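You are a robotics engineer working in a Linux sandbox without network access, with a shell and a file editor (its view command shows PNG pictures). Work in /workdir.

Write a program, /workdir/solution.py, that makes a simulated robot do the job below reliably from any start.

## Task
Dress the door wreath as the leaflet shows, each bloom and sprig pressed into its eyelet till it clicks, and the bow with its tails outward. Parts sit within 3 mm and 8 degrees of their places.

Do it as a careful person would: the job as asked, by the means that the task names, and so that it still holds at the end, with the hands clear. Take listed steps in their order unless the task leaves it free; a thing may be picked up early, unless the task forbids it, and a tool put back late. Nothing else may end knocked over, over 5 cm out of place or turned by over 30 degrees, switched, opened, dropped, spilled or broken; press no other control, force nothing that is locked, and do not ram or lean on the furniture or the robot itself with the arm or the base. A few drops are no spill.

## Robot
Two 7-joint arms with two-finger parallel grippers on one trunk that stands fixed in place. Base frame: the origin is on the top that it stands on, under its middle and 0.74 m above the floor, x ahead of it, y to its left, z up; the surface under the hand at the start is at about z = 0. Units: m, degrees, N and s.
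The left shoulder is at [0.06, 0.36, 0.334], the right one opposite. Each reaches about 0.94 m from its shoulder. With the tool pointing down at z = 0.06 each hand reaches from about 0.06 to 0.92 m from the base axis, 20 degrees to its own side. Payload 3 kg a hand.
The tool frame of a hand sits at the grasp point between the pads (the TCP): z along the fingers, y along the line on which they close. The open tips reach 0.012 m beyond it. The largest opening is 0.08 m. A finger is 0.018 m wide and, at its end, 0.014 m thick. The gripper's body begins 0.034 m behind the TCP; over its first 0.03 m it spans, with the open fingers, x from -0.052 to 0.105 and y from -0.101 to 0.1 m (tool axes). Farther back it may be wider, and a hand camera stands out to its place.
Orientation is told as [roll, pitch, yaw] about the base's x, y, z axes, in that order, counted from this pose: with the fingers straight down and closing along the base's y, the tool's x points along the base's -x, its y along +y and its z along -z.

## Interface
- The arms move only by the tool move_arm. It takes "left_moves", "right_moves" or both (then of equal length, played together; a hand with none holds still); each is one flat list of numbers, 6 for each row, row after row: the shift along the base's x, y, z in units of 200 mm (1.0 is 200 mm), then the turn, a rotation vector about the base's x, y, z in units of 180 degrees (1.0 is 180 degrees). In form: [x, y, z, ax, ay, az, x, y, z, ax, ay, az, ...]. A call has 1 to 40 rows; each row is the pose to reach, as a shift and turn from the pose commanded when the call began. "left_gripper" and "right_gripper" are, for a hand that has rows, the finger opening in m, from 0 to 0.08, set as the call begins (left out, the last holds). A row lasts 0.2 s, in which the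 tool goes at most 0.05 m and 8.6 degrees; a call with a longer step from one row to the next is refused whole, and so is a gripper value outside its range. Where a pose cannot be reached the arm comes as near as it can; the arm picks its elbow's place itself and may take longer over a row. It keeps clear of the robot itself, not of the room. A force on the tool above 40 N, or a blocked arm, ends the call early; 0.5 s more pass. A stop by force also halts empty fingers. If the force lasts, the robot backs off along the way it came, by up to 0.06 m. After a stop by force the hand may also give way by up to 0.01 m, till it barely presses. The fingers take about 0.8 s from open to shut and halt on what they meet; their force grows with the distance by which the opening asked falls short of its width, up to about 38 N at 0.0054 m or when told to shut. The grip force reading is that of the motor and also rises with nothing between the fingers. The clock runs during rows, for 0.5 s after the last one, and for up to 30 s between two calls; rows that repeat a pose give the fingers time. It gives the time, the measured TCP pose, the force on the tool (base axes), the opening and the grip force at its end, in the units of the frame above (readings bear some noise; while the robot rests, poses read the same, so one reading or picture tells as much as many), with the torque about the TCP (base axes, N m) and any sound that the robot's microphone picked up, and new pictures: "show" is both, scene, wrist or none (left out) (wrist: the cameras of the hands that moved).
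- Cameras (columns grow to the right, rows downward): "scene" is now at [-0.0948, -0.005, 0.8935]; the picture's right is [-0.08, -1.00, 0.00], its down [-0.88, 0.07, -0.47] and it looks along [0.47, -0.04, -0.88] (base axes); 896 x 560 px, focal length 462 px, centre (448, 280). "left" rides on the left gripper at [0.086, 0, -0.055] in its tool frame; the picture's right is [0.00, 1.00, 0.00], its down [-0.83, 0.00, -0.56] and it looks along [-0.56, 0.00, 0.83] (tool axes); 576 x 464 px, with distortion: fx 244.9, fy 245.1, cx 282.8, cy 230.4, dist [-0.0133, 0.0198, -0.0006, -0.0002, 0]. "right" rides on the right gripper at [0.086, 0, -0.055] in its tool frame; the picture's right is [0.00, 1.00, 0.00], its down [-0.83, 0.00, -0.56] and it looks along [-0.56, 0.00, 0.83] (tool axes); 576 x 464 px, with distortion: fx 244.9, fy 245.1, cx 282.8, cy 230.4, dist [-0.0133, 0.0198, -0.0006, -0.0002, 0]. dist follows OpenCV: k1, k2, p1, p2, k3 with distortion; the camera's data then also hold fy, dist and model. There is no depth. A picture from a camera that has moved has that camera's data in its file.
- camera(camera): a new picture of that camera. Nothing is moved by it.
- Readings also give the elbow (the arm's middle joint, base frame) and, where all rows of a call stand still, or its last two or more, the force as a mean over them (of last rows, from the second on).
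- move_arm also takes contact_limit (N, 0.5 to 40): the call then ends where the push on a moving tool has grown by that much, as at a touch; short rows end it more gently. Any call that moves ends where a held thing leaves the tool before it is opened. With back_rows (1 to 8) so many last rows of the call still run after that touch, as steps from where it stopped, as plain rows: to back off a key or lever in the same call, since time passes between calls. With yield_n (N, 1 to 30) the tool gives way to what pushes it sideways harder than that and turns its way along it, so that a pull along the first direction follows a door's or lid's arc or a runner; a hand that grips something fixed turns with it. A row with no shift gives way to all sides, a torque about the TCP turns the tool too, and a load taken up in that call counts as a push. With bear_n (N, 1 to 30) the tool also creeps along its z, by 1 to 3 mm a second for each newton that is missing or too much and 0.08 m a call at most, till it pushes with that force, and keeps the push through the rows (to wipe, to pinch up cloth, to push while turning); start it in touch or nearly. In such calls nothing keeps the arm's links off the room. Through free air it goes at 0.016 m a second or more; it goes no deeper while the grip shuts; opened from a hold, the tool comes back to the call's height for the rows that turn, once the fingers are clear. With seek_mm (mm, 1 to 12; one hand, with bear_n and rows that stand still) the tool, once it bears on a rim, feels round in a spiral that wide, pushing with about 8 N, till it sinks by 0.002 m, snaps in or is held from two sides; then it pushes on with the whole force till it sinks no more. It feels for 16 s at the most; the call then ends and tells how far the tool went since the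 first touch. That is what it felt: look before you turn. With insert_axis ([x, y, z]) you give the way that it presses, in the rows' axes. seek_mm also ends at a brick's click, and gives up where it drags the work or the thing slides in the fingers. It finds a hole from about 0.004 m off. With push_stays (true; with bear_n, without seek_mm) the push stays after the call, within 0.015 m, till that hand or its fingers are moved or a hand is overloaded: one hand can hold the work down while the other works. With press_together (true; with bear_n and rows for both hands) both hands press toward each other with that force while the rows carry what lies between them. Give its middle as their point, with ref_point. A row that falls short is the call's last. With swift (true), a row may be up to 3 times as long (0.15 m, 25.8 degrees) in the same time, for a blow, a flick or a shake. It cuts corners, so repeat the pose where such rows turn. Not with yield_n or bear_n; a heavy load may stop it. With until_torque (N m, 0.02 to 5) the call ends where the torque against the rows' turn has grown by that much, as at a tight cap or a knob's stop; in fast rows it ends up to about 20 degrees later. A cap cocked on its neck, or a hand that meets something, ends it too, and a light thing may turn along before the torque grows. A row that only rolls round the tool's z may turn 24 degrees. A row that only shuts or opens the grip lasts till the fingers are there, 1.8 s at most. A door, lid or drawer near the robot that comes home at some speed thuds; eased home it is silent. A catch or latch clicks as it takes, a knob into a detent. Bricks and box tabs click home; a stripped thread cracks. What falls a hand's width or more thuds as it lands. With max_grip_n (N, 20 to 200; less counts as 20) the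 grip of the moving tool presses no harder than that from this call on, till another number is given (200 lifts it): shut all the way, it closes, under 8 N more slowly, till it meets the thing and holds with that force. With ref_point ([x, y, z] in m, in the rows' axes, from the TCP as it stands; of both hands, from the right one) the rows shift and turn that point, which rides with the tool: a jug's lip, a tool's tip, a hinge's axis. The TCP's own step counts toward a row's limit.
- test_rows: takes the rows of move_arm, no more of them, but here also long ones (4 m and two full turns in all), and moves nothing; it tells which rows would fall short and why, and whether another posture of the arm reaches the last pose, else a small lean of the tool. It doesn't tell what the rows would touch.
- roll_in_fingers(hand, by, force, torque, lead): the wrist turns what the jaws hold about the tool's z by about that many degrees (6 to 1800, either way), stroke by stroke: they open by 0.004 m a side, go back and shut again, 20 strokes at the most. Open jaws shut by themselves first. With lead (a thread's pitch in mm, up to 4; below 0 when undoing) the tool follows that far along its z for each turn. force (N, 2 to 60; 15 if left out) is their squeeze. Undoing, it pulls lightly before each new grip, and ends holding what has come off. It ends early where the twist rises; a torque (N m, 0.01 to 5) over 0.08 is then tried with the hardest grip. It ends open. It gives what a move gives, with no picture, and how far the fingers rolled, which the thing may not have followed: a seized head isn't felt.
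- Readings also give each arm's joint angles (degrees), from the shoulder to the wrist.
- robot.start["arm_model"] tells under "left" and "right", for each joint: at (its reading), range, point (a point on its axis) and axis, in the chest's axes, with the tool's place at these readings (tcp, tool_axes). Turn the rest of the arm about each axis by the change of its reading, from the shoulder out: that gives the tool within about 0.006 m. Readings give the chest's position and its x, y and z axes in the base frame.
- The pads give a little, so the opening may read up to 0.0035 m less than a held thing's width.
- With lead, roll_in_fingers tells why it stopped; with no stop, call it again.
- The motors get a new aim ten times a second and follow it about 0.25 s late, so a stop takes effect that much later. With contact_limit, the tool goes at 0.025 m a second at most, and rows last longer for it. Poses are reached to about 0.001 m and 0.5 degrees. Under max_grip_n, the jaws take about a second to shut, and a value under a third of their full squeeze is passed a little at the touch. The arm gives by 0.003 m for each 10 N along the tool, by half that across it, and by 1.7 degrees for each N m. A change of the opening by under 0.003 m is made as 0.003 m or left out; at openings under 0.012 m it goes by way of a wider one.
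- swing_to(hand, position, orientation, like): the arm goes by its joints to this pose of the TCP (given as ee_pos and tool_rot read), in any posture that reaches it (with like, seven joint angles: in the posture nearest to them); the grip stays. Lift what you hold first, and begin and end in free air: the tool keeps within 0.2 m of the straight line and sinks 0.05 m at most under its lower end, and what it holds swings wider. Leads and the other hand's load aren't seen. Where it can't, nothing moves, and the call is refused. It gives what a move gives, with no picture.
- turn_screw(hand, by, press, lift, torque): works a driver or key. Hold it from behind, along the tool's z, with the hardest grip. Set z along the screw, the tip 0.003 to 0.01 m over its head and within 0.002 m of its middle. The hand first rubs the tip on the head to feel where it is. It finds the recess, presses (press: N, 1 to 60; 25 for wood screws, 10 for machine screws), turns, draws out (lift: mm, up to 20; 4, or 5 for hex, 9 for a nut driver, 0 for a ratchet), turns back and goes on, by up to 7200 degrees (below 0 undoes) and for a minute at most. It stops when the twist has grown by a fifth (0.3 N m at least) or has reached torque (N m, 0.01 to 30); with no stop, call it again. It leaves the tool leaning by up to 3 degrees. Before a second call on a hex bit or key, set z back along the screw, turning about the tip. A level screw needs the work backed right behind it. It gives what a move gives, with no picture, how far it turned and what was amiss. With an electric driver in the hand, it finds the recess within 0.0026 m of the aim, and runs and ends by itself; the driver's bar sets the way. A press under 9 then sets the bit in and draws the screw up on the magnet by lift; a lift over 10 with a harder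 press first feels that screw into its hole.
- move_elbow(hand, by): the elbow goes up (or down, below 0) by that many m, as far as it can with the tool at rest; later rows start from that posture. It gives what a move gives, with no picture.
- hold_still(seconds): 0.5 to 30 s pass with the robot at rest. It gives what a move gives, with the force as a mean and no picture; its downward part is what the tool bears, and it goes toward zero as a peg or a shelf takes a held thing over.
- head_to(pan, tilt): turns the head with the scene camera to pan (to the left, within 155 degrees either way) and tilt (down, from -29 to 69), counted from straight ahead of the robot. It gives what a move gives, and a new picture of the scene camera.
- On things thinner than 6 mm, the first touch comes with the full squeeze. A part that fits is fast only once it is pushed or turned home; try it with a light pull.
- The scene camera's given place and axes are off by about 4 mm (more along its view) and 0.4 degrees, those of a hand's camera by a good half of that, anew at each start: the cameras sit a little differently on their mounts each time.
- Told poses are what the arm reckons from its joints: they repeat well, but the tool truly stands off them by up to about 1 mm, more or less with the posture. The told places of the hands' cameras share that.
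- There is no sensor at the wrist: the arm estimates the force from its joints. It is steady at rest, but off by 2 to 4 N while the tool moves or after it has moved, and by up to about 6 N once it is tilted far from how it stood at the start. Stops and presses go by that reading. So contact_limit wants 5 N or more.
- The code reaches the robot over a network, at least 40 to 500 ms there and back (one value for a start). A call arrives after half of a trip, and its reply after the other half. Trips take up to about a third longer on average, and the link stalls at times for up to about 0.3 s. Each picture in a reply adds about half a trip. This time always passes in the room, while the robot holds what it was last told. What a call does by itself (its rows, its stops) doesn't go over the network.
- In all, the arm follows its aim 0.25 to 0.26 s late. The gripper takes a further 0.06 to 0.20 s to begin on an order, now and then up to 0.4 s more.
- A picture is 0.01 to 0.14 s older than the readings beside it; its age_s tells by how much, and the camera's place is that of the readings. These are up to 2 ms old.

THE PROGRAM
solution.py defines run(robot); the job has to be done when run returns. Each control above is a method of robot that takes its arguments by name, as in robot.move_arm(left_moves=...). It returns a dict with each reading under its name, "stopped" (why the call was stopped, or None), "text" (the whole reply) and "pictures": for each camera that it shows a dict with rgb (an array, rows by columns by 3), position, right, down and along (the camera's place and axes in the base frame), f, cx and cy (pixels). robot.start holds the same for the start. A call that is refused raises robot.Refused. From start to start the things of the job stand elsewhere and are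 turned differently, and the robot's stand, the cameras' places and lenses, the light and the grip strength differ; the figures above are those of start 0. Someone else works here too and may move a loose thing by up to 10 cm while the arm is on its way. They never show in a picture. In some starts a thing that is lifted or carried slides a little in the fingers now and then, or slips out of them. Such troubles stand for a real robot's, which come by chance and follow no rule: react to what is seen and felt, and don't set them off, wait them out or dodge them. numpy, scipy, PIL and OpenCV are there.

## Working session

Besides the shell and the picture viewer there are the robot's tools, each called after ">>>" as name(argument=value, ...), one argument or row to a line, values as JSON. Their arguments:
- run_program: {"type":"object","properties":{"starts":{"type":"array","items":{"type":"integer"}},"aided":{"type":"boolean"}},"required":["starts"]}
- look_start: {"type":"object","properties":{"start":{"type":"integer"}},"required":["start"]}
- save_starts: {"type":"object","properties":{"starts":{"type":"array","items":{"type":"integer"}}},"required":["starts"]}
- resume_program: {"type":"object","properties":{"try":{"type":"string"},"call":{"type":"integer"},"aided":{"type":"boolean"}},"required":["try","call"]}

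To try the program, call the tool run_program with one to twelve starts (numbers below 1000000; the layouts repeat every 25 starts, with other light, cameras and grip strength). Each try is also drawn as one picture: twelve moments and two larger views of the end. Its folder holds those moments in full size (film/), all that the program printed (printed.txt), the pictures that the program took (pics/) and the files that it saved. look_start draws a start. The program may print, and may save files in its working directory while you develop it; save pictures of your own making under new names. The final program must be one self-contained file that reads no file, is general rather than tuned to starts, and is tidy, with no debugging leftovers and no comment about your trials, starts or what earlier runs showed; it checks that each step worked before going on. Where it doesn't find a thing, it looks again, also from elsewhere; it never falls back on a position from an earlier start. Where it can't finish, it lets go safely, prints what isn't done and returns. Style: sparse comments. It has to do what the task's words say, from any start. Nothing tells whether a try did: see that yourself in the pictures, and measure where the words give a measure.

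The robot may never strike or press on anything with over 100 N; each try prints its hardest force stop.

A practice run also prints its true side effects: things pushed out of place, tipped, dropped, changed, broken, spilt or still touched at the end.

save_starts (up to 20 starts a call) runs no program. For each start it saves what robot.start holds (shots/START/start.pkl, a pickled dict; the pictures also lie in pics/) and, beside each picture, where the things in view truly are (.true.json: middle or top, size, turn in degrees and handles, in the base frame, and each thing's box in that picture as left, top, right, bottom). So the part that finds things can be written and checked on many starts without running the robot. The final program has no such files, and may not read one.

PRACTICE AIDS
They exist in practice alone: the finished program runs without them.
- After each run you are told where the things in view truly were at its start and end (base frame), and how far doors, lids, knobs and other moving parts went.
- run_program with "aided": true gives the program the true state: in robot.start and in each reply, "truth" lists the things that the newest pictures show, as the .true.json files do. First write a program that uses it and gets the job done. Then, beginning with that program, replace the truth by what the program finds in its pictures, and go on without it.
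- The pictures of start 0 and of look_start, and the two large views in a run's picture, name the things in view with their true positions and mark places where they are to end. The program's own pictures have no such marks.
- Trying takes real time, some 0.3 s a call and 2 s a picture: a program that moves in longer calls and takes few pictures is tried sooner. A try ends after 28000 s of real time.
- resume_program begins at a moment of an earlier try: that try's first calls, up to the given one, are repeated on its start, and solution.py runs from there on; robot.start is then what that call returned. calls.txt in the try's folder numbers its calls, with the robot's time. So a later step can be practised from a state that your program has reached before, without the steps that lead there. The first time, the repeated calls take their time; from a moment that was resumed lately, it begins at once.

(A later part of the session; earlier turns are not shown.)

```bash
cd /workdir; cat src/g_world.py src/h_job.py
```

```text
# ---------------------------------------------------------------- what is known of the table

STEM_LENGTH, SEATED_DEPTH, BOARD_FLOOR = 0.012, 0.0118, 0.006


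class Part:
    """A part that is not on the ring yet; a pegged one still stands in its hole in a board."""

    def __init__(self, kind, centre, pose=None):
        self.kind, self.centre, self.pose, self.pegged, self.failures = kind, centre, pose, False, 0

    def place(self, pose):
        self.centre, self.pose = core(pose), pose

    def solid(self):
        if self.pose is None:
            radius = 0.034 if self.kind == 'bow' else 0.013
            return Solid(frame((*self.centre[:2], 0.022)), (radius, 1, 0.018), 0.009, 0)
        if self.kind == 'bow':
            return Solid(self.pose @ frame((0, 0.012, 0.0215)), (0.0335, 0.022, 0.0075), 0.002)
        return Solid(self.pose @ frame((0, 0, 0.027)), (0.0105, 1, 0.006), 0.008, 0)

    def hull(self):
        if self.pose is None:
            return slices(self.solid())[0]
        return carry(self.pose @ frame(CORE), (OUTLINE[self.kind] - CORE) * 1.15)


class World:
    def __init__(self):
        self.table = self.leaflet = self.ring = None
        self.boards, self.parts, self.filled, self.doubts = [], [], set(), []

    def card(self):
        return carry(self.leaflet, CARD.mean(0) + (CARD - CARD.mean(0)) * 1.06)

    def free(self, kind=None):
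        return [seat for seat, name in enumerate(SEAT_KINDS) if seat not in self.filled and kind in (None, name)]

    def seat(self, seat, turn=0.0):
        """Pose of a part that sits home; the bow's tails point away from the ring's middle."""
        return self.ring @ frame(SEATS[seat] - SEATED_DEPTH * Z, spin(2, np.asarray(turn) - np.pi / 2))

    def seated(self):
        return [Part(SEAT_KINDS[seat], core(self.seat(seat)), self.seat(seat)) for seat in self.filled]

    def floor(self, points, margin=0.0):
        return BOARD_TOP * on_board(self.boards, points, margin)

    def over_ring(self, point, margin):
        return abs(norm((point - self.ring[:3, 3])[:2]) - 0.116) < 0.023 + margin

    def seat_under(self, part):
        """The eyelet of its own kind in which a part stands without having clicked, if any."""
        for seat in self.free(part.kind):
            off = inverse(self.seat(seat)) @ part.pose
            if norm(off[:2, 3]) < 0.004 and off[2, 3] < 0.01 and leaning(off) < rad(20) and (seat or off[0, 0] > 0):
                return seat

    def room(self):
        """The table, the walls along its far and right edges, the shelf above it and the leaflet."""
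        far, right = self.table[1, 0], self.table[0, 1]
        leaflet = Solid(frame((far, 0, 0)), (0.24, 2, 0.28))
        if self.leaflet is not None:
            far, slope = min(far, self.leaflet[0, 3] + 0.19), CARD[3] - CARD[0]
            face = self.leaflet @ frame(CARD.mean(0), spin(1, np.arctan2(slope[0], slope[2])))
            leaflet = Solid(face @ frame((0.1, 0, 0)), (0.1, 0.215, norm(slope) / 2), 0.005)
        return [Solid(frame((0, 0, -1)), (2, 2, 1)), Solid(frame((far + 1, 0, 0)), (1, 2, 2), 0.012), leaflet,
                Solid(frame((0, right - 1, 0)), (2, 1, 2), 0.012), Solid(frame((far + 0.77, 0, 1.68)), (1, 2, 1), 0.01)]

    def fixtures(self):
        return ([Solid(self.ring @ frame((0, 0, 0.01)), (0.023, 1, 0.0103), 0, 0.116)] +
                [Solid(board @ frame((0, 0, 0.008)), (*BOARD_HALF, 0.009), 0.001) for board in self.boards] +
                [part.solid() for part in self.seated()])

    def things(self, but=None):
        return self.fixtures() + [part.solid() for part in self.parts if part is not but]

    def take_stock(self, pictures):
        """Lists the parts that are not on the ring yet; those that have not moved keep what is known of them."""
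        def worth(kind, find):
            doubts = sum(kind == name and norm(find.centre - centre) < 0.025 for name, centre in self.doubts)
            if kind == 'bow':
                return max(find.length - 0.046, 0) / 0.02 - find.strength - doubts
            return find.strength - 0.3 * doubts - 0.3 * (kind == 'pompom' and self.over_ring(find.centre, 0.017))

        taken = [part.solid() for part in self.seated()] + MAST + ROBOT
        finds = [find for find in find_parts(pictures, self.table, self.boards)
                 if all(distance(solid, find.centre) > 0.008 for solid in taken)]
        parts, reds = [], [find for find in finds if find.kind == 'red rose']
        if reds and self.free('bow'):
            bow = max(reds, key=lambda find: worth('bow', find))
            loops = [find for find in reds if norm(find.centre - bow.centre) < 0.05 and abs(find.length - bow.length) < 0.004]
            parts.append(Part('bow', np.mean([find.centre for find in loops], 0)))
        for kind in ('red rose', 'pink rose', 'sprig', 'pompom'):
            same = [find for find in finds if find.kind == kind and all(norm(find.centre - part.centre) > 0.03 for part in parts)]
            same.sort(key=lambda find: -worth(kind, find))
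            parts += [Part(kind, find.centre) for find in same[:len(self.free(kind))]]
        self.parts = [next((old for old in self.parts if old.kind == part.kind and
                            norm((old.centre - part.centre)[:2]) < 0.014), part) for part in parts]


# ---------------------------------------------------------------- looking

AJAR, POMPOM_LIES, BOW_LIES = 0.052, rad(48.5), rad(20)


def pointing(position, yaw=0.0, pitch=0.0):
    """A tool that points down, turned about the vertical and leant so that its camera rises."""
    return frame(position, spin(2, yaw) @ spin(1, pitch) @ DOWN)


def steady(known, pose):
    """The known pose that this one is another sighting of, else this one."""
    return next((old for old in known if apart(old, pose)[0] < 0.04), pose)


class Watcher:
    """Moves the hands about above the table and keeps the picture of the world up to date."""

    def __init__(self, robot):
        self.robot, self.arms, self.world = robot, Arms(robot), World()
        self.mount = {hand: inverse(self.arms.tool(hand)) @ camera_pose(robot.start['pictures'][hand]) for hand in HANDS}
        self.wood, self.rest, self.overview, self.calibrated = {}, {}, [], False
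        self.hand = self.held = self.grip = None

    def space(self, hand, solids=None, skin=None):
        """Room for a hand among these solids; by default, for travelling above everything on the table."""
        if skin is None:
            skin = hand_skin(self.arms.width(hand))
            if self.held:
                points = carry(inverse(self.grip), OUTLINE[self.held.kind][::3])
                skin = np.vstack([skin, np.c_[points, np.full(len(points), 0.002)]])
        other = OTHER[hand]
        joints = self.rest[other] if other == self.hand else self.arms.joints(other)
        return Space(hand, self.world.room() + (solids or [Solid(frame((0, 0, -1)), (2, 2, 1.055))]), joints, skin)

    def use(self, hand):
        """Makes this the working hand; the other one rests out of the way."""
        if self.hand not in (None, hand):
            self.arms.travel(self.space(self.hand), self.rest[self.hand])
        self.hand = hand

    def travel(self, hand, joints):
        self.use(hand)
        self.arms.travel(self.space(hand), joints)

    def picture(self, camera, reply=None, whole=False):
        """The newest picture of a camera, without the robot and, unless whole, without the leaflet."""
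        arms = self.arms
        data = (reply or arms.reply)['pictures'][camera]
        covers = robot_covers({hand: arms.joints(hand) for hand in HANDS}, {hand: arms.width(hand) for hand in HANDS}, camera)
        pose = camera_pose(data)
        if camera in HANDS:
            pose = arms.tool(camera) @ self.mount[camera]
            covers += finger_covers(arms.tool(camera), arms.width(camera))
        picture = Picture(data, pose, covers + ([] if whole else [self.world.card()]), self.wood.get(camera))
        self.wood[camera] = picture.wood
        return picture

    def view(self, hands, target, before=(), reach=0.17, whole=False):
        """A list with a picture of the target from a side other than those before; empty if no hand gets there."""
        options, used = [], [(target - old.pose[:3, 3]) / norm(target - old.pose[:3, 3]) for old in before]
        tall = self.world.room()[1:] + MAST + ROBOT
        for hand in hands:
            space, near = self.space(hand), self.arms.joints(hand)
            for yaw in rad(np.arange(-180, 180, 30)):
                for pitch, length in ((0, 1), (-15, 1.15), (20, 1.15), (0, 1.4), (40, 1.3), (20, 1.8)):
                    axes = pointing((0, 0, 0), yaw, rad(pitch))
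                    eye = axes @ self.mount[hand]
                    sightline = eye[:3, :3] @ [0, -0.07, 1]
                    tool = shifted(axes, target - eye[:3, 3] - reach * length * sightline)
                    new = min([norm(sightline - old) for old in used], default=1)
                    if new < 0.4 or space.hand_gap(tool) < 0.015:
                        continue
                    joints, costs = space.ranked(tool, near)
                    if len(joints):
                        line = target - np.linspace(0.04, reach * length, 12)[:, None] * sightline
                        hidden = clearance(tall, line, np.zeros(12), 0.03) < 0.02
                        cost = costs[0] + 0.6 * (hand != self.hand) + length - 2 * min(new, 0.85) + 4 * hidden
                        options.append((cost, hand, joints[0]))
                        break
        if not options:
            return []
        _, hand, joints = min(options, key=lambda option: option[0])
        self.travel(hand, joints)
        self.arms.go(hand, show='wrist')
        return [self.picture(hand, whole=whole)]

    def prepare(self):
        """Brings both hands to rest high up, where their cameras and the head's overlook the table."""
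        arms, world = self.arms, self.world
        world.table = find_table([self.picture('scene', self.robot.head_to(pan=0, tilt=65), True)])
        for hand in HANDS:
            arms.go(hand, pointing((0.38, np.clip(arms.aim[hand][1, 3], -0.36, 0.5), 0.34)), step=0.04, opening=AJAR)
            space = self.space(hand)
            self.rest[hand] = space.ranked(pointing((0.27, SHOULDER[hand][1], 0.5), 0, rad(15)))[0][0]
            arms.travel(space, self.rest[hand])

    def survey(self, spots=()):
        """Finds everything anew, with a closer look at these spots."""
        self.use(None)
        world, pictures = self.world, [self.picture('scene', self.robot.head_to(pan=0, tilt=65), True)]
        self.arms.reply = self.robot.move_arm(left_moves=[0.0] * 6, right_moves=[0.0] * 6, show='wrist')
        self.overview = [(hand, self.picture(hand, whole=True)) for hand in HANDS]
        pictures += [picture for _, picture in self.overview]
        (_, right), (far, left) = world.table = find_table(pictures)
        leaflet = find_leaflet(pictures[:1], np.arange(far - 0.34, far - 0.08, 0.007), np.arange(right, left, 0.007), 0.045)
        world.leaflet = steady([world.leaflet] * self.calibrated, leaflet)
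        for picture in pictures:
            picture.cover([world.card()])
        world.boards = [steady(world.boards, board) for board in find_boards(pictures, world.table)]
        middle = find_band(pictures)
        if self.calibrated:
            close = self.view(HANDS, middle + RING_TOP * Z, reach=0.21)
            if close and self.check_ring(close[0]) < 3:
                ring = find_ring(close, world.filled, frame(middle, world.ring[:3, :3]), rad(36))[0]
                if np.greater(apart(ring, world.ring), (0.005, rad(2.5))).any():
                    world.ring = ring
                    self.check_ring(close[0])
            pictures += close
        else:
            world.ring = frame(middle)
        for spot in spots:
            pictures += self.view(HANDS, np.r_[spot[:2], 0.02], reach=0.26)
        world.take_stock(pictures)

    def calibrate(self):
        """Finds the ring's exact pose and how each camera sits on its hand, from eyelets seen from three sides."""
        world, views = self.world, []
        for hand in HANDS:
            pictures = []
            for _ in range(3):
                pictures += self.view([hand], world.ring[:3, 3] + RING_TOP * Z, pictures, 0.21, True)
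            views += [(hand, picture) for picture in pictures]
        if len(views) < 4:
            raise Setback('the hands do not get a look at the ring')
        rings = find_ring([picture for _, picture in views], world.filled, world.ring, np.pi)
        seen = [find_eyelets(picture, ring, world.free()) for (_, picture), ring in zip(views, rings)]
        if sum(len(eyelets) >= 6 for eyelets in seen) < 4 or len(set().union(*seen)) < 15:
            raise Setback('the ring does not show clearly')

        def residuals(x):
            seats, out = carry(rings[0] @ placed(x[12:]), SEATS), [x[:12] / np.tile([0.006] * 3 + [0.012] * 3, 2)]
            for (hand, picture), eyelets in zip(views, seen):
                pixels = picture.pixels(carry(picture.pose @ inverse(nudge(picture.pose, x[6 * HANDS.index(hand):][:6])), seats))
                out += [pixels[seat] - pixel for seat, pixel in eyelets.items()]
            return np.concatenate(out)

        fit = least_squares(residuals, np.zeros(15), loss='soft_l1', f_scale=0.7, x_scale=1e-3)
        if np.median(np.abs(fit.fun[12:])) > 0.6:
            raise Setback('the views of the ring do not agree')
        changes = dict(zip(HANDS, fit.x[:12].reshape(2, 6)))
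        self.mount = {hand: nudge(self.mount[hand], changes[hand]) for hand in HANDS}
        world.ring, self.calibrated = rings[0] @ placed(fit.x[12:]), True
        for hand, picture in views + self.overview:
            picture.pose = nudge(picture.pose, changes[hand])
        self.refine([picture for _, picture in views])
        return fit

    def refine(self, close):
        """Places the leaflet and the boards more exactly, from pictures of the hands' calibrated cameras."""
        world = self.world
        world.leaflet = find_leaflet(close, *(world.leaflet[:2, 3, None] + np.arange(-0.027, 0.028, 0.003)), 0.015)
        for picture in close:
            picture.cover([world.card()])
        boards = find_boards(close + [picture for _, picture in self.overview], world.table)
        for i, old in enumerate(world.boards):
            world.boards[i] = steady(boards, old)
            for part in world.parts:
                if on_board([old], part.centre):
                    part.centre = part.centre + (world.boards[i] - old)[:3, 3]

    def check_ring(self, picture, seat=0):
        """Corrects the ring's pose by its open eyelets, above all those near a seat; tells how many bear it out."""
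        world = self.world
        eyelets = find_eyelets(picture, world.ring, world.free())

        def residuals(x):
            seats = carry(world.ring @ placed(x), SEATS)
            return np.concatenate([x / [0.005, 0.005, 0.01]] + [
                (picture.pixels(seats[other]) - pixel) / (0.4 + 8 * norm(SEATS[other] - SEATS[seat]))
                for other, pixel in eyelets.items()])

        fit = least_squares(residuals, np.zeros(3), loss='cauchy', f_scale=2, x_scale=1e-3)
        agreed = [other for other, miss in zip(eyelets, norm(fit.fun[3:].reshape(-1, 2), axis=1)) if miss < 2.5]
        if len(agreed) <= 0.6 * len(eyelets):
            return 0
        world.ring = world.ring @ placed(fit.x)
        return len(agreed)

    def seated_show(self, picture):
        """True unless the picture shows that the parts on the ring are not where they should be."""
        matches = [self.sights([picture], part)[0].match(part.pose) for part in self.world.seated()]
        fits = [fit for fit, share in matches if share > 0.7]
        return not fits or np.median(fits) > 0.5

    def sights(self, pictures, part, pitch=0.0007):
        world = self.world
        covers = [other.hull() for other in world.parts + world.seated() if other.centre is not part.centre and
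                  norm(other.centre - part.centre) > 0.01 and
                  (other.kind in ('sprig', 'bow') or part.kind in ('bow', other.kind) or 'rose' in part.kind and 'rose' in other.kind)]
        floor = RING_TOP if world.over_ring(part.centre, -0.008) else world.floor(part.centre, -0.02)
        radius = 0.062 if part.kind == 'bow' else 0.044
        return [Sight(picture, part.kind, part.centre, radius, covers, pitch, floor) for picture in pictures]

    def spot(self, picture, part):
        """Moves a part's centre to where this picture shows it."""
        world = self.world
        others = [other.solid() for other in world.parts + world.seated() if other is not part]
        finds = [find for find in find_parts([picture], world.table, world.boards)
                 if find.kind == part.kind.replace('bow', 'red rose') and
                 norm(find.centre - part.centre) < (0.035 if part.pegged else 0.07) and
                 all(distance(solid, find.centre) > 0 for solid in others)]
        if not finds:
            raise Missing('the %s is not where it was seen' % part.kind)
        best = max(finds, key=lambda find: find.strength - 6 * norm(find.centre - part.centre))
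        span = 0.05 if part.kind == 'bow' else 0.001
        part.centre = np.mean([find.centre for find in finds if norm(find.centre - best.centre) < span], 0)

    def measure(self, pictures, part):
        """Sets a resting part's pose from close pictures; on a flat top it stands upright or lies on stem and head."""
        world, sights = self.world, self.sights(pictures, part)
        pose = part.pose if part.pegged else locate(sights, part.kind, part.centre)
        tip, tilt = pose[:3, 3], leaning(pose)
        raised = on_board(world.boards, tip, -0.01)
        if tilt < rad(15) and (raised or part.kind != 'bow') and not world.over_ring(tip, 0):
            heights = [BOARD_FLOOR] if part.pegged else [BOARD_FLOOR, BOARD_TOP] if raised else [0]
            height = min(heights, key=lambda z: abs(z - tip[2]))
            pose = settle(sights, pose, lambda trial: np.r_[200 * trial[:2, 2], 8000 * (trial[2, 3] - height)], (8, 4, 2))[0]
        elif (part.kind == 'pompom' and abs(tilt - POMPOM_LIES) < rad(16) and not world.over_ring(core(pose), 0.012) and
              (raised or not on_board(world.boards, tip, 0.003)) and raised == on_board(world.boards, core(pose))):
            pose = settle(sights, pose, lambda trial: [1000 * (leaning(trial) - POMPOM_LIES)], (8, 4, 2))[0]
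        fits, shares = np.transpose([sight.match(pose) for sight in sights])
        if fits @ shares < 0.55 * max(shares.sum(), 0.4) or (shares[-1] > 0.5 and fits[-1] < 0.4):
            raise Missing('the %s is not where it was seen' % part.kind)
        part.place(pose)
        return fits

    def feel(self, picture):
        """Updates how the held part sits in the fingers and tells how well that matches the picture."""
        tool, part, before = self.arms.tool(self.hand), self.held, inverse(self.grip)
        part.place(tool @ before)
        sights, into = self.sights([picture], part, 0.00045), inverse(tool)

        # One camera cannot tell a shift along the tool's x from one along its z.
        def belief(trial):
            now = into @ trial
            turn = rotvec(now[:3, :3] @ before[:3, :3].T)
            return np.r_[(core(now) - core(before)) * [30000, 0, 3000], 8000 * core(now)[1], turn * [60, 300, 60]]

        part.place(settle(sights, part.pose, belief, (8, 4, 2))[0])
        self.grip = inverse(part.pose) @ tool
        picture.cover([part.hull()])
        return sights[0].match(part.pose)[0]
```

```bash
cd /workdir; cat src/d_pic.py src/e_fit.py src/f_find.py
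```

```text
# ---------------------------------------------------------------- pictures

def ramp(values, low, high):
    return np.clip((values - low) / (high - low), 0, 1).astype(np.float32)


def blur(image, sigma):
    return cv2.GaussianBlur(image, (0, 0), sigma)


def plane(xs, ys, z):
    return np.stack(np.broadcast_arrays(xs[:, None], ys, z), -1)


def nudge(pose, change):
    """The pose moved in its own axes by a shift and a rotation vector."""
    return pose @ frame(change[:3], rotation(change[3:]))


def camera_pose(data):
    return frame(data['position'], Rotation.from_matrix(np.stack([data['right'], data['down'], data['along']], 1)).as_matrix())


class Picture:
    """A picture as tones: log red over green, log green over blue and log green, all zero on the table's wood."""

    def __init__(self, data, pose, covers, wood=None):
        self.pose, self.lens = pose, data.get('dist', np.zeros(5))
        self.focal, self.middle = np.array([data['f'], data.get('fy', data['f'])]), np.array([data['cx'], data['cy']])
        logs = np.log(data['rgb'].astype(np.float32) + 4)
        self.tone = np.dstack([logs[..., 0] - logs[..., 1], logs[..., 1] - logs[..., 2], logs[..., 1]])
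        self.range = np.full(logs.shape[:2], 9, np.float32)
        self.cover(covers)
        self.wood = self.find_wood() if wood is None else wood
        self.tone -= self.wood

    def cover(self, bodies):
        """Leaves out what lies behind these convex bodies."""
        for body in bodies:
            if ((body - self.pose[:3, 3]) @ self.pose[:3, 2]).mean() > 0.02:
                layer = np.full_like(self.range, 9)
                near = norm(body - self.pose[:3, 3], axis=1).min() - 0.01
                cv2.fillConvexPoly(layer, cv2.convexHull(np.rint(self.pixels(body)).astype(np.int32)), near)
                np.minimum(self.range, layer, out=self.range)

    def find_wood(self):
        tones, shown = self.sample(plane(np.arange(0.12, 0.48, 0.005), np.arange(-0.42, 0.36, 0.005), 0.0))
        tones = tones[shown]
        yellow = tones @ [0.5, 1, 0]
        low, high = np.percentile(yellow, (55, 82))
        return np.median(tones[(yellow >= low) & (yellow <= high)], 0)

    def pixels(self, points):
        local = (points - self.pose[:3, 3]) @ self.pose[:3, :3]
        flat = np.clip(local[..., :2] / np.maximum(local[..., 2:], 0.01), -3, 3)
        x, y, square = flat[..., 0], flat[..., 1], (flat ** 2).sum(-1, keepdims=True)
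        k1, k2, p1, p2, k3 = self.lens
        skew = 2 * flat * (p1 * y + p2 * x)[..., None] + square * np.array([p2, p1])
        return (flat * (1 + square * (k1 + square * (k2 + square * k3))) + skew) * self.focal + self.middle

    def sample(self, points):
        """The tones at a sheet of points, and which of these are in open view."""
        at = self.pixels(points).astype(np.float32)
        return (cv2.remap(self.tone, at, None, cv2.INTER_LINEAR, borderMode=cv2.BORDER_REPLICATE),
                cv2.remap(self.range, at, None, cv2.INTER_NEAREST) > norm(points - self.pose[:3, 3], axis=-1))


def hue(tone):
    """Magenta against green: zero on wood, boards and anything grey, in light and shade."""
    return 0.84 * tone[..., 0] - 0.54 * tone[..., 1]


def bumps(tone, size):
    """Contrast that runs in all directions, unlike that of edges and grain; `size` is its scale in pixels."""
    light = blur(tone[..., 2] + tone[..., 0] * np.minimum(np.abs(hue(tone)), 0.6), 0.45 * size)
    dx, dy = np.gradient(light)
    xx, xy, yy = (blur(product, 1.5 * size) for product in (dx * dx, dx * dy, dy * dy))
    return size * np.sqrt(np.maximum((xx + yy) / 2 - np.hypot((xx - yy) / 2, xy), 0))


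def greyness(tone):
    return ramp(-tone[..., 1], 0.08, 0.2)


BALL = np.array([p / norm(p) for p in lattice(*[(-1, 0, 1)] * 3) if p.any()]) * 1.08


def circle(radius, count):
    return spin(2, np.linspace(0, 2 * np.pi, count, endpoint=False)) @ [radius, 0, 0]


def slices(solid, count=1):
    """Convex bodies that together hold what there is of a solid above the table."""
    x, y, z = np.array(solid.half) + solid.pad
    ground = lattice((-x, x), (-y, y), [0]) if solid.bend is None else circle(1.04 * (x + solid.bend), 12)
    levels = np.linspace(-z, z, count + 1)
    return [np.maximum(carry(solid.pose, np.vstack([ground + low * Z, ground + high * Z])), [-9, -9, 0])
            for low, high in zip(levels, levels[1:])]


def finger_covers(tool, opening):
    pad = lattice((-.0105, .0105), (-.001, .0155), (.0135, -.009))
    shank = np.vstack([lattice((-.0115, .0115), (.003, .018), [-.008]), lattice((-.013, .013), (.0, .032), [-.036])])
    palm = carry(tool, lattice((-.03, .03), (-.1, 0, .1), (-.034, -.06)))
    return [carry(tool, (body + [0, opening / 2, 0]) * [1, side, 1]) for body in (pad, shank) for side in (1, -1)] + [palm]


def robot_covers(joints, openings, camera):
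    covers = [body for solid in MAST[:3] + ROBOT[1:] if solid.half[2] > 0.01 for body in slices(solid, 10)]
    for hand in HANDS:
        tool = links(hand, joints[hand])[6]
        own = (BALL_LINK >= 5) * (hand == camera)
        covers += [centre + BALL * radius for centre, radius in zip(arm_balls(hand, joints[hand])[~own], BALL_RADIUS[~own])]
        if hand != camera:
            covers += finger_covers(tool, openings[hand])
    return covers


# ---------------------------------------------------------------- the parts' shapes and poses

# A part's frame has its origin at the stem's tip and z toward the head; a bow's tails point along y. Sizes in mm.
HEAD, STEM, PEARL, BERRIES = np.eye(4, 3) * 255


def lathe(*profile):
    angles = np.linspace(0, 2 * np.pi, 16, endpoint=False)
    return np.array([(r * np.cos(a), r * np.sin(a), h) for r, h in profile for a in angles])


def bow_pieces(loop=((5.4, 5, 20.3), (24.7, 9.2, 28.9), (30.1, 10.7, 30.2), (33.8, 11.5, 27.5), (34.9, 11.7, 22.9),
                     (34.4, 11.5, 18.1), (30.7, 10.8, 13.9), (24.3, 9.3, 15.3), (6.1, 4.3, 20.5)),
               tail=((6.8, 4.1, 14.6), (24.3, 34.3, 13), (13.1, 27.8, 14), (9.5, 35.2, 13.6), (-0.5, 7.2, 13.9))):
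    pieces = [(STEM, lattice((-7.1, 7.1), (-1.3, 1.3), (0, 12))), (HEAD, lattice((-5.2, 5.2), (-6, 6), (12.8, 25.9)))]
    for side in (1, -1):
        for ends in zip(loop, loop[1:]):
            pieces.append((HEAD, np.array([(side * x, s * y, z) for x, y, z in ends for s in (1, -1)])))
        for corners in ((0, 1, 2, 4), (0, 2, 3, 4)):
            pieces.append((HEAD, np.array(tail)[list(corners)] * [side, 1, 1]))
    return pieces


STALK = [(STEM, lathe((2.5, 0), (2.5, 12))), (STEM, lathe((7.4, 12.2), (7.4, 15)))]
ROSE = STALK + [(HEAD, lathe((8.8, 15.3), (15.5, 20.5), (18, 28.1), (18.2, 32.6), (13.9, 37.5), (8.7, 40.1)))]
SHAPES = {
    'bow': bow_pieces(), 'red rose': ROSE, 'pink rose': ROSE,
    'sprig': STALK + [(STEM, lathe((6.7, 15.4), (16.6, 22.4), (16.2, 25.1), (13.7, 29.9))),
                      (BERRIES, lathe((8, 29.8), (7, 33), (4, 36.2)))],
    'pompom': STALK + [(HEAD, lathe((11, 15), (18.6, 19.4), (17.7, 26.6), (12.9, 33))),
                       (PEARL, lathe((2.6, 34.6), (1.8, 36.2)))]}
SHAPES = {kind: [(paint, points / 1000) for paint, points in pieces] for kind, pieces in SHAPES.items()}
OUTLINE = {kind: np.vstack([points for _, points in pieces]) for kind, pieces in SHAPES.items()}
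CORE = np.array([0, 0, 0.025])


def core(pose):
    return pose[..., :3, 3] + pose[..., :3, :3] @ CORE


def greenness(tone):
    return ramp(-hue(tone), 0.15, 0.45) * ramp(-tone[..., 0], 0.1, 0.3)


def evidence(kind, tone, grain):
    """How much each pixel looks like the part's head, its green and its pearl; `grain` is the pixels in a petal."""
    tint, green = hue(tone), greenness(tone)
    head = pearl = np.zeros_like(green)
    if kind == 'pompom':
        rough = bumps(tone, grain) * ramp(blur(np.abs(tint), 1.5 * grain), 0.3, 0.12)
        level = max(np.sort(rough, axis=None)[-int(150 * grain ** 2)], 0.03)
        white = ramp(-tone[..., 1], 0.1, 0.22)
        head = ramp(rough, 0.3 * level, 0.6 * level) * (1 - white) * (1 - green)
        pearl = white * ramp(blur(head, 3 * grain), 0.45, 0.6) * ramp(tone[..., 2] - blur(tone[..., 2], 3 * grain), -0.05, 0.1)
    elif kind != 'sprig':
        head = ramp(tint, 0.15, 0.5) if kind == 'pink rose' else ramp(tint, 0.25, 0.9)
    return np.dstack([head, green, pearl])


class Sight:
    """What one picture shows of a part, on a sheet that faces the camera at the part's place."""

    def __init__(self, picture, kind, centre, radius, covers=(), pitch=0.0007, floor=0.0):
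        along = centre - picture.pose[:3, 3]
        self.eye, self.focal, self.half = picture.pose[:3, 3], norm(along) / pitch, int(radius / pitch / 4) * 4
        down = np.cross(along, picture.pose[:3, 0])
        self.axes = np.stack([axis / norm(axis) for axis in (np.cross(down, along), down, along)], 1)
        steps = (np.arange(-self.half, self.half) + 0.5) * pitch
        tone, shown = picture.sample(centre + steps[None, :, None] * self.axes[:, 0] + steps[:, None, None] * self.axes[:, 1])
        known = shown.astype(np.uint8)
        for cover in covers:
            if ((cover - self.eye) @ self.axes[:, 2]).min() > 0.01:
                cv2.fillConvexPoly(known, cv2.convexHull(self.corners(cover)), 0, shift=4)
        self.pieces, self.floor, self.known = SHAPES[kind], floor, known[..., None].astype(np.float32)
        self.seen = evidence(kind, tone, 0.00135 / pitch)
        self.points, self.cuts = OUTLINE[kind], np.cumsum([len(points) for _, points in self.pieces])[:-1]
        self.middles = np.array([points.mean(0) for _, points in self.pieces])

    def corners(self, points):
        local = (points - self.eye) @ self.axes
        return np.rint(16 * (local[:, :2] / np.maximum(local[:, 2:], 0.01) * self.focal + self.half - 0.5)).astype(np.int32)

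    def draw(self, pose):
        image = np.zeros(self.seen.shape, np.uint8)
        corners = np.split(self.corners(np.maximum(carry(pose, self.points), [-9, -9, self.floor])), self.cuts)
        for i in np.argsort(-norm(carry(pose, self.middles) - self.eye, axis=1)):
            cv2.fillConvexPoly(image, cv2.convexHull(corners[i]), self.pieces[i][0].tolist(), cv2.LINE_AA, 4)
        return image * np.float32(1 / 255)

    def misfit(self, pose, cell):
        """Differences between the drawn part and the picture, averaged over cells of so many pixels."""
        size = 2 * self.half // cell
        small = cv2.resize((self.draw(pose) - self.seen) * self.known, (size, size), interpolation=cv2.INTER_AREA)
        return (blur(small, 0.7) * np.float32([cell, 1.3 * cell, 1.3 * cell])).ravel()

    def match(self, pose):
        """How well the drawn part overlaps what is seen, and the share of it that is in view."""
        whole = self.draw(pose)
        drawn, seen = whole * self.known, self.seen * self.known
        near = cv2.dilate(drawn.max(2), np.ones((13, 13)))[..., None]
        return np.minimum(drawn, seen).sum() / max(np.maximum(drawn, seen * near).sum(), 200), drawn.sum() / max(whole.sum(), 1)


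def settle(sights, pose, belief, cells=(4, 2), rounds=7):
    """Pose that best explains the sights, and its cost; `belief` gives further residuals of a pose."""
    pivot = frame(CORE)
    for cell in cells:
        def residuals(trial):
            return np.concatenate([sight.misfit(trial, cell) for sight in sights] + [np.float32(belief(trial))])

        def moved(change):
            return nudge(pose @ pivot, change * [1, 1, 1, 40, 40, 40] * 0.00035 * cell) @ inverse(pivot)

        now = residuals(pose)
        for _ in range(rounds):
            slopes = np.array([residuals(moved(unit / 2)) - residuals(moved(-unit / 2)) for unit in np.eye(6)])
            change = np.linalg.solve(slopes @ slopes.T + 0.2 * cell * np.eye(6), -slopes @ now)
            trials = [moved(change * share) for share in (0.5, 1, 2)]
            results = [residuals(trial) for trial in trials]
            best = np.argmin([result @ result for result in results])
            gain = now @ now - results[best] @ results[best]
            if gain > 0:
                pose, now = trials[best], results[best]
            if gain < 0.002 * (now @ now):
                break
    return pose, now @ now


def stance(centre, tilt, toward, twist=0.0):
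    axes = spin(2, toward) @ spin(1, tilt) @ spin(2, twist)
    return frame(centre - axes @ CORE, axes)


def locate(sights, kind, centre):
    """Pose of a part that lies anyhow near the centre."""
    def belief(pose):
        lowest = carry(pose, OUTLINE[kind])[:, 2].min()
        return [1500 * (lowest - np.clip(lowest, 0, 0.02))]

    turns = rad(np.arange(0, 360, 45))
    if kind == 'bow':
        guesses = [stance(centre, rad(tilt), turn, rad(90)) for tilt in (0, 60, 100, 180) for turn in turns]
    else:
        guesses = [stance(centre, rad(tilt), 0) for tilt in (0, 180)]
        guesses += [stance(centre, rad(tilt), turn) for tilt in (55, 135) for turn in turns]
    first = sorted((settle(sights, guess, belief, [8], 3) for guess in guesses), key=lambda fit: fit[1])
    second = min((settle(sights, pose, belief, [4]) for pose, _ in first[:5]), key=lambda fit: fit[1])
    return settle(sights, second[0], belief, [2])[0]


# ---------------------------------------------------------------- finding things on the table

RING_TOP, BOARD_TOP, BOARD_HALF = 0.0203, 0.018, np.array([0.14, 0.102])
CARD = np.array([(0, -.21, .01), (0, .21, .01), (.157, .21, .263), (.157, -.21, .263)])
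ORDER = ('bow', 'sprig', 'red rose', 'pompom', 'pink rose')
# The leaflet's pattern, from the bow's slot round either half of the ring; the ring's x points at the slot.
PATTERN = ('sprig', 'red rose', 'pompom', 'pink rose', 'sprig', 'pink rose', 'pompom', 'red rose')
SEAT_KINDS = ['bow'] + [kind for kind in PATTERN for _ in range(2)]
SEATS = np.array([(0.119, 0, RING_TOP)] + [spin(2, side * rad(31 + 19.867 * k)) @ [0.114 if k % 2 else 0.122, 0, RING_TOP]
                                           for k in range(8) for side in (1, -1)])
Find = namedtuple('Find', 'kind centre strength length')
PITCH = 0.002
XS, YS = np.arange(-0.12, 0.9, PITCH), np.arange(-1.0, 1.0, PITCH)


def placed(spots):
    spots = np.asarray(spots, float)
    return frame(spots * [1, 1, 0], spin(2, spots[..., 2]))


def search(score, *axes):
    """The place (x, y, turn) with the best score, from a grid that is then narrowed."""
    spots, steps = lattice(*axes), np.array([axis[1] - axis[0] if len(axis) > 1 else 0 for axis in axes])
    for _ in range(5):
        scores = np.concatenate([score(placed(spots[i:i + 8000])) for i in range(0, len(spots), 8000)])
        steps = steps / 2
        best, spots = spots[scores.argmax()], spots[scores.argmax()] + lattice(*[range(-2, 3)] * 3) * steps
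    return placed(best), scores.max()


def read(chart, points):
    cells = ((points[..., 1::-1] - [YS[0], XS[0]]) / PITCH).astype(np.float32)
    return cv2.remap(chart, cells, None, cv2.INTER_LINEAR)


def rim(points, count):
    return np.vstack([np.linspace(a, b, count, endpoint=False) for a, b in zip(points, np.roll(points, 1, 0))])


def charts(pictures, height):
    return [picture.sample(plane(XS, YS, height)) for picture in pictures]


def merged(layers):
    """Mean of charts, each with its weights."""
    total = sum(weight for _, weight in layers)
    return np.float32(sum(chart * weight for chart, weight in layers) / np.maximum(total, 0.5))


def find_table(pictures):
    """Lowest and highest x and y of the table's top."""
    wood = merged([((1 - greyness(tone)) * (np.abs(hue(tone)) < 0.15), shown) for tone, shown in charts(pictures, 0.0)])
    solid = cv2.morphologyEx(np.uint8(wood > 0.6), cv2.MORPH_OPEN, np.ones((9, 9)))
    _, labels, stats, _ = cv2.connectedComponentsWithStats(cv2.dilate(solid, np.ones((21, 21))))
    rows, columns = np.nonzero(solid * (labels == 1 + stats[1:, 4].argmax()))
    return np.percentile(np.c_[XS[rows], YS[columns]], (0.3, 99.7), axis=0)


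def find_leaflet(pictures, xs, ys, band):
    """The leaflet's pose among these places, from the contrast across a band round its edge."""
    middle = CARD.mean(0)
    inner, outer = (rim(CARD + (CARD - middle) * [1, 0.6, 1] * share, 20) for share in (-band, 2 * band))

    def contrast(picture, poses):
        (inside, a), (outside, b) = (picture.sample(carry(poses, points)) for points in (inner, outer))
        light = np.clip(inside[..., 2], -0.6, 0.6) - np.clip(outside[..., 2], -0.6, 0.6)
        return (np.clip(greyness(inside) - greyness(outside) + 2 * light, -0.6, 0.6) * a * b).mean(1)

    return search(lambda poses: sum(contrast(picture, poses) for picture in pictures), xs, ys, rad(np.arange(-9, 10, 2)))[0]


def find_boards(pictures, table):
    grey = merged([(greyness(tone) - 0.5, shown) for tone, shown in charts(pictures, BOARD_TOP)])
    square = np.array([(1, 1, 0), (1, -1, 0), (-1, -1, 0), (-1, 1, 0)])
    inner, outer = (rim(square * np.r_[BOARD_HALF + margin, 0], 6) for margin in (-0.007, 0.007))
    grey, boards = blur(grey, 2.5), []

    def score(poses):
        taken = sum(norm(poses[:, :3, 3] - board[:3, 3], axis=1) < 0.2 for board in boards)
        return (read(grey, carry(poses, inner)) - read(grey, carry(poses, outer))).mean(1) - taken

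    for _ in range(2):
        board, fit = search(score, np.arange(0.1, table[1, 0] - 0.1, 0.01), np.arange(*table[:, 1], 0.01),
                            rad(np.arange(-90, 90, 6)))
        if fit > 0.25:
            boards.append(board)
    return boards


def find_band(pictures):
    """The middle of the ring, from its dark band."""
    light = merged([(np.clip(tone[..., 2], -0.6, 0.2) * (1 - greyness(tone)), shown)
                    for tone, shown in charts(pictures, RING_TOP)])
    band = [circle(radius, 24) for radius in (0.08, 0.1, 0.132, 0.152)]

    def score(poses):
        inner, low, high, outer = (read(light, carry(poses, points)) for points in band)
        return (np.clip(inner - low, -0.3, 0.3) + np.clip(outer - high, -0.3, 0.3)).mean(1)

    return search(score, np.arange(0.1, 0.7, 0.006), np.arange(-0.6, 0.6, 0.006), [0])[0][:3, 3]


def find_ring(pictures, filled, near, play):
    """The ring's pose in each picture, from its holes and the parts on it; all agree on its turn, within the play."""
    free = np.array([seat not in filled for seat in range(len(SEATS))])
    tints = np.array([{'sprig': -1, 'pompom': 0}.get(kind, 1) for kind in SEAT_KINDS]) * ~free

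    def scorer(picture):
        (tone, shown), (above, shown_above) = (picture.sample(plane(XS, YS, RING_TOP + z)) for z in (0, 0.013))
        spots = np.clip(np.abs(blur(tone[..., 2], 4.5) - blur(tone[..., 2], 1.6)), 0, 0.3) * shown
        spots, tint = np.float32(spots - blur(spots, 6)), blur(np.clip(hue(above), -0.4, 0.4) * shown_above, 4)
        return lambda poses: (read(spots, carry(poses, SEATS)) * free + 0.4 * read(tint, carry(poses, SEATS)) * tints).mean(1)

    scores, places = [scorer(picture) for picture in pictures], near[:2, 3, None] + np.arange(-0.018, 0.019, 0.003)
    turn = max(heading(near) + np.arange(-play, play, rad(1.5)),
               key=lambda turn: sum(score(placed(lattice(*places, [turn]))).max() for score in scores))
    return [search(score, *places, turn + rad([-1.5, 0, 1.5]))[0] for score in scores]


def on_board(boards, points, margin=0.0):
    inside = np.zeros(np.shape(points)[:-1], bool)
    for board in boards:
        inside |= (np.abs((points - board[:3, 3]) @ board[:3, :2]) < BOARD_HALF + margin).all(-1)
    return inside


def length_of(layers, i, j):
    """Length of the red patch at a cell, in the picture that shows it shortest."""
    lengths = []
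    for red, weight in layers:
        window = np.s_[max(i - 30, 0):i + 31, max(j - 30, 0):j + 31]
        _, labels = cv2.connectedComponents(cv2.dilate(np.uint8(red[window] > 0.3), np.ones((3, 3))))
        label = labels[min(i, 30), min(j, 30)]
        if weight[i, j] > 0.95 and label:
            lengths.append(max(cv2.minAreaRect(np.argwhere(labels == label).astype(np.float32))[1]) * PITCH)
    return min(lengths, default=0.0)


def find_parts(pictures, table, boards):
    """Kind, centre and strength of everything that looks like a part, the strongest first."""
    disc = cv2.getStructuringElement(cv2.MORPH_ELLIPSE, (15, 15)).astype(np.float32)
    cells = plane(XS, YS, 0.026)
    over_board = on_board(boards, cells, -0.02)
    layers, reds = {'warm': [], 'red': [], 'sprig': [], 'pompom': []}, []
    for picture, (tone, shown) in zip(pictures, charts(pictures, 0.026)):
        def mean(chart):
            return cv2.filter2D(np.float32(chart * shown), -1, disc / disc.sum())

        tint, share = hue(tone), mean(1)
        weight = ramp(share, 0.4, 0.9) * np.maximum(0.55 / norm(cells - picture.pose[:3, 3], axis=-1), 1) ** 2
        rough = np.maximum(ramp(bumps(tone, 1.0), 0.015, 0.05), 0.7 * over_board)
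        cream = rough * (1 - greyness(tone)) * ramp(np.abs(blur(tint, 3)), 0.2, 0.1)
        looks = ramp(tint, 0.2, 0.5), ramp(tone[..., 0] + tone[..., 1], 0.4, 0.9), greenness(tone), cream
        for name, chart in zip(layers, looks):
            layers[name].append((mean(chart) / np.maximum(share, 0.4), weight))
        reds.append((looks[0], share))
    maps = {name: merged(layer) for name, layer in layers.items()}
    inside = ((cells[..., :2] > table[0]) & (cells[..., :2] < table[1] + 0.02)).all(-1)
    found = []
    for name in ('warm', 'sprig', 'pompom'):
        chart = blur(maps[name], 2.5) * inside
        for i, j in np.argwhere((chart == cv2.dilate(chart, np.ones((15, 15)))) & (chart > 0.12)):
            kind = name if name != 'warm' else 'red rose' if maps['red'][i, j] > 0.35 * maps[name][i, j] else 'pink rose'
            found.append(Find(kind, cells[i, j], chart[i, j], length_of(reds, i, j) if kind == 'red rose' else 0))
    return sorted(found, key=lambda find: -find.strength)


def find_eyelets(picture, ring, seats):
    """Pixels of the open eyelets that show, by seat."""
    steps = np.arange(-55, 56) * 0.0002
    radius = np.hypot(*np.meshgrid(steps[30:-30], steps[30:-30])) - 0.0032
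    edge = radius * np.exp(-(radius / 0.0006) ** 2)
    edge = np.float32(np.where(edge > 0, edge / edge[edge > 0].sum(), -edge / edge[edge < 0].sum()))
    found = {}
    for seat in set(seats) - {0}:
        sheet = plane(steps, steps, 0.0) + carry(ring, SEATS)[seat]
        tone, shown = picture.sample(sheet)
        scores = cv2.matchTemplate(np.log(np.exp(tone[..., 2]) + 0.06), edge, cv2.TM_CCORR)
        i, j = np.unravel_index(scores.argmax(), scores.shape)
        disc = np.s_[i + 5:i + 46, j + 5:j + 46]
        if 0 < min(i, j) and max(i, j) < 60 and scores[i, j] > 0.2 and shown[disc].all() and abs(hue(tone[disc]).mean() + 0.2) < 0.35:
            found[seat] = picture.pixels(sheet[i + 25, j + 25])
    return found
```

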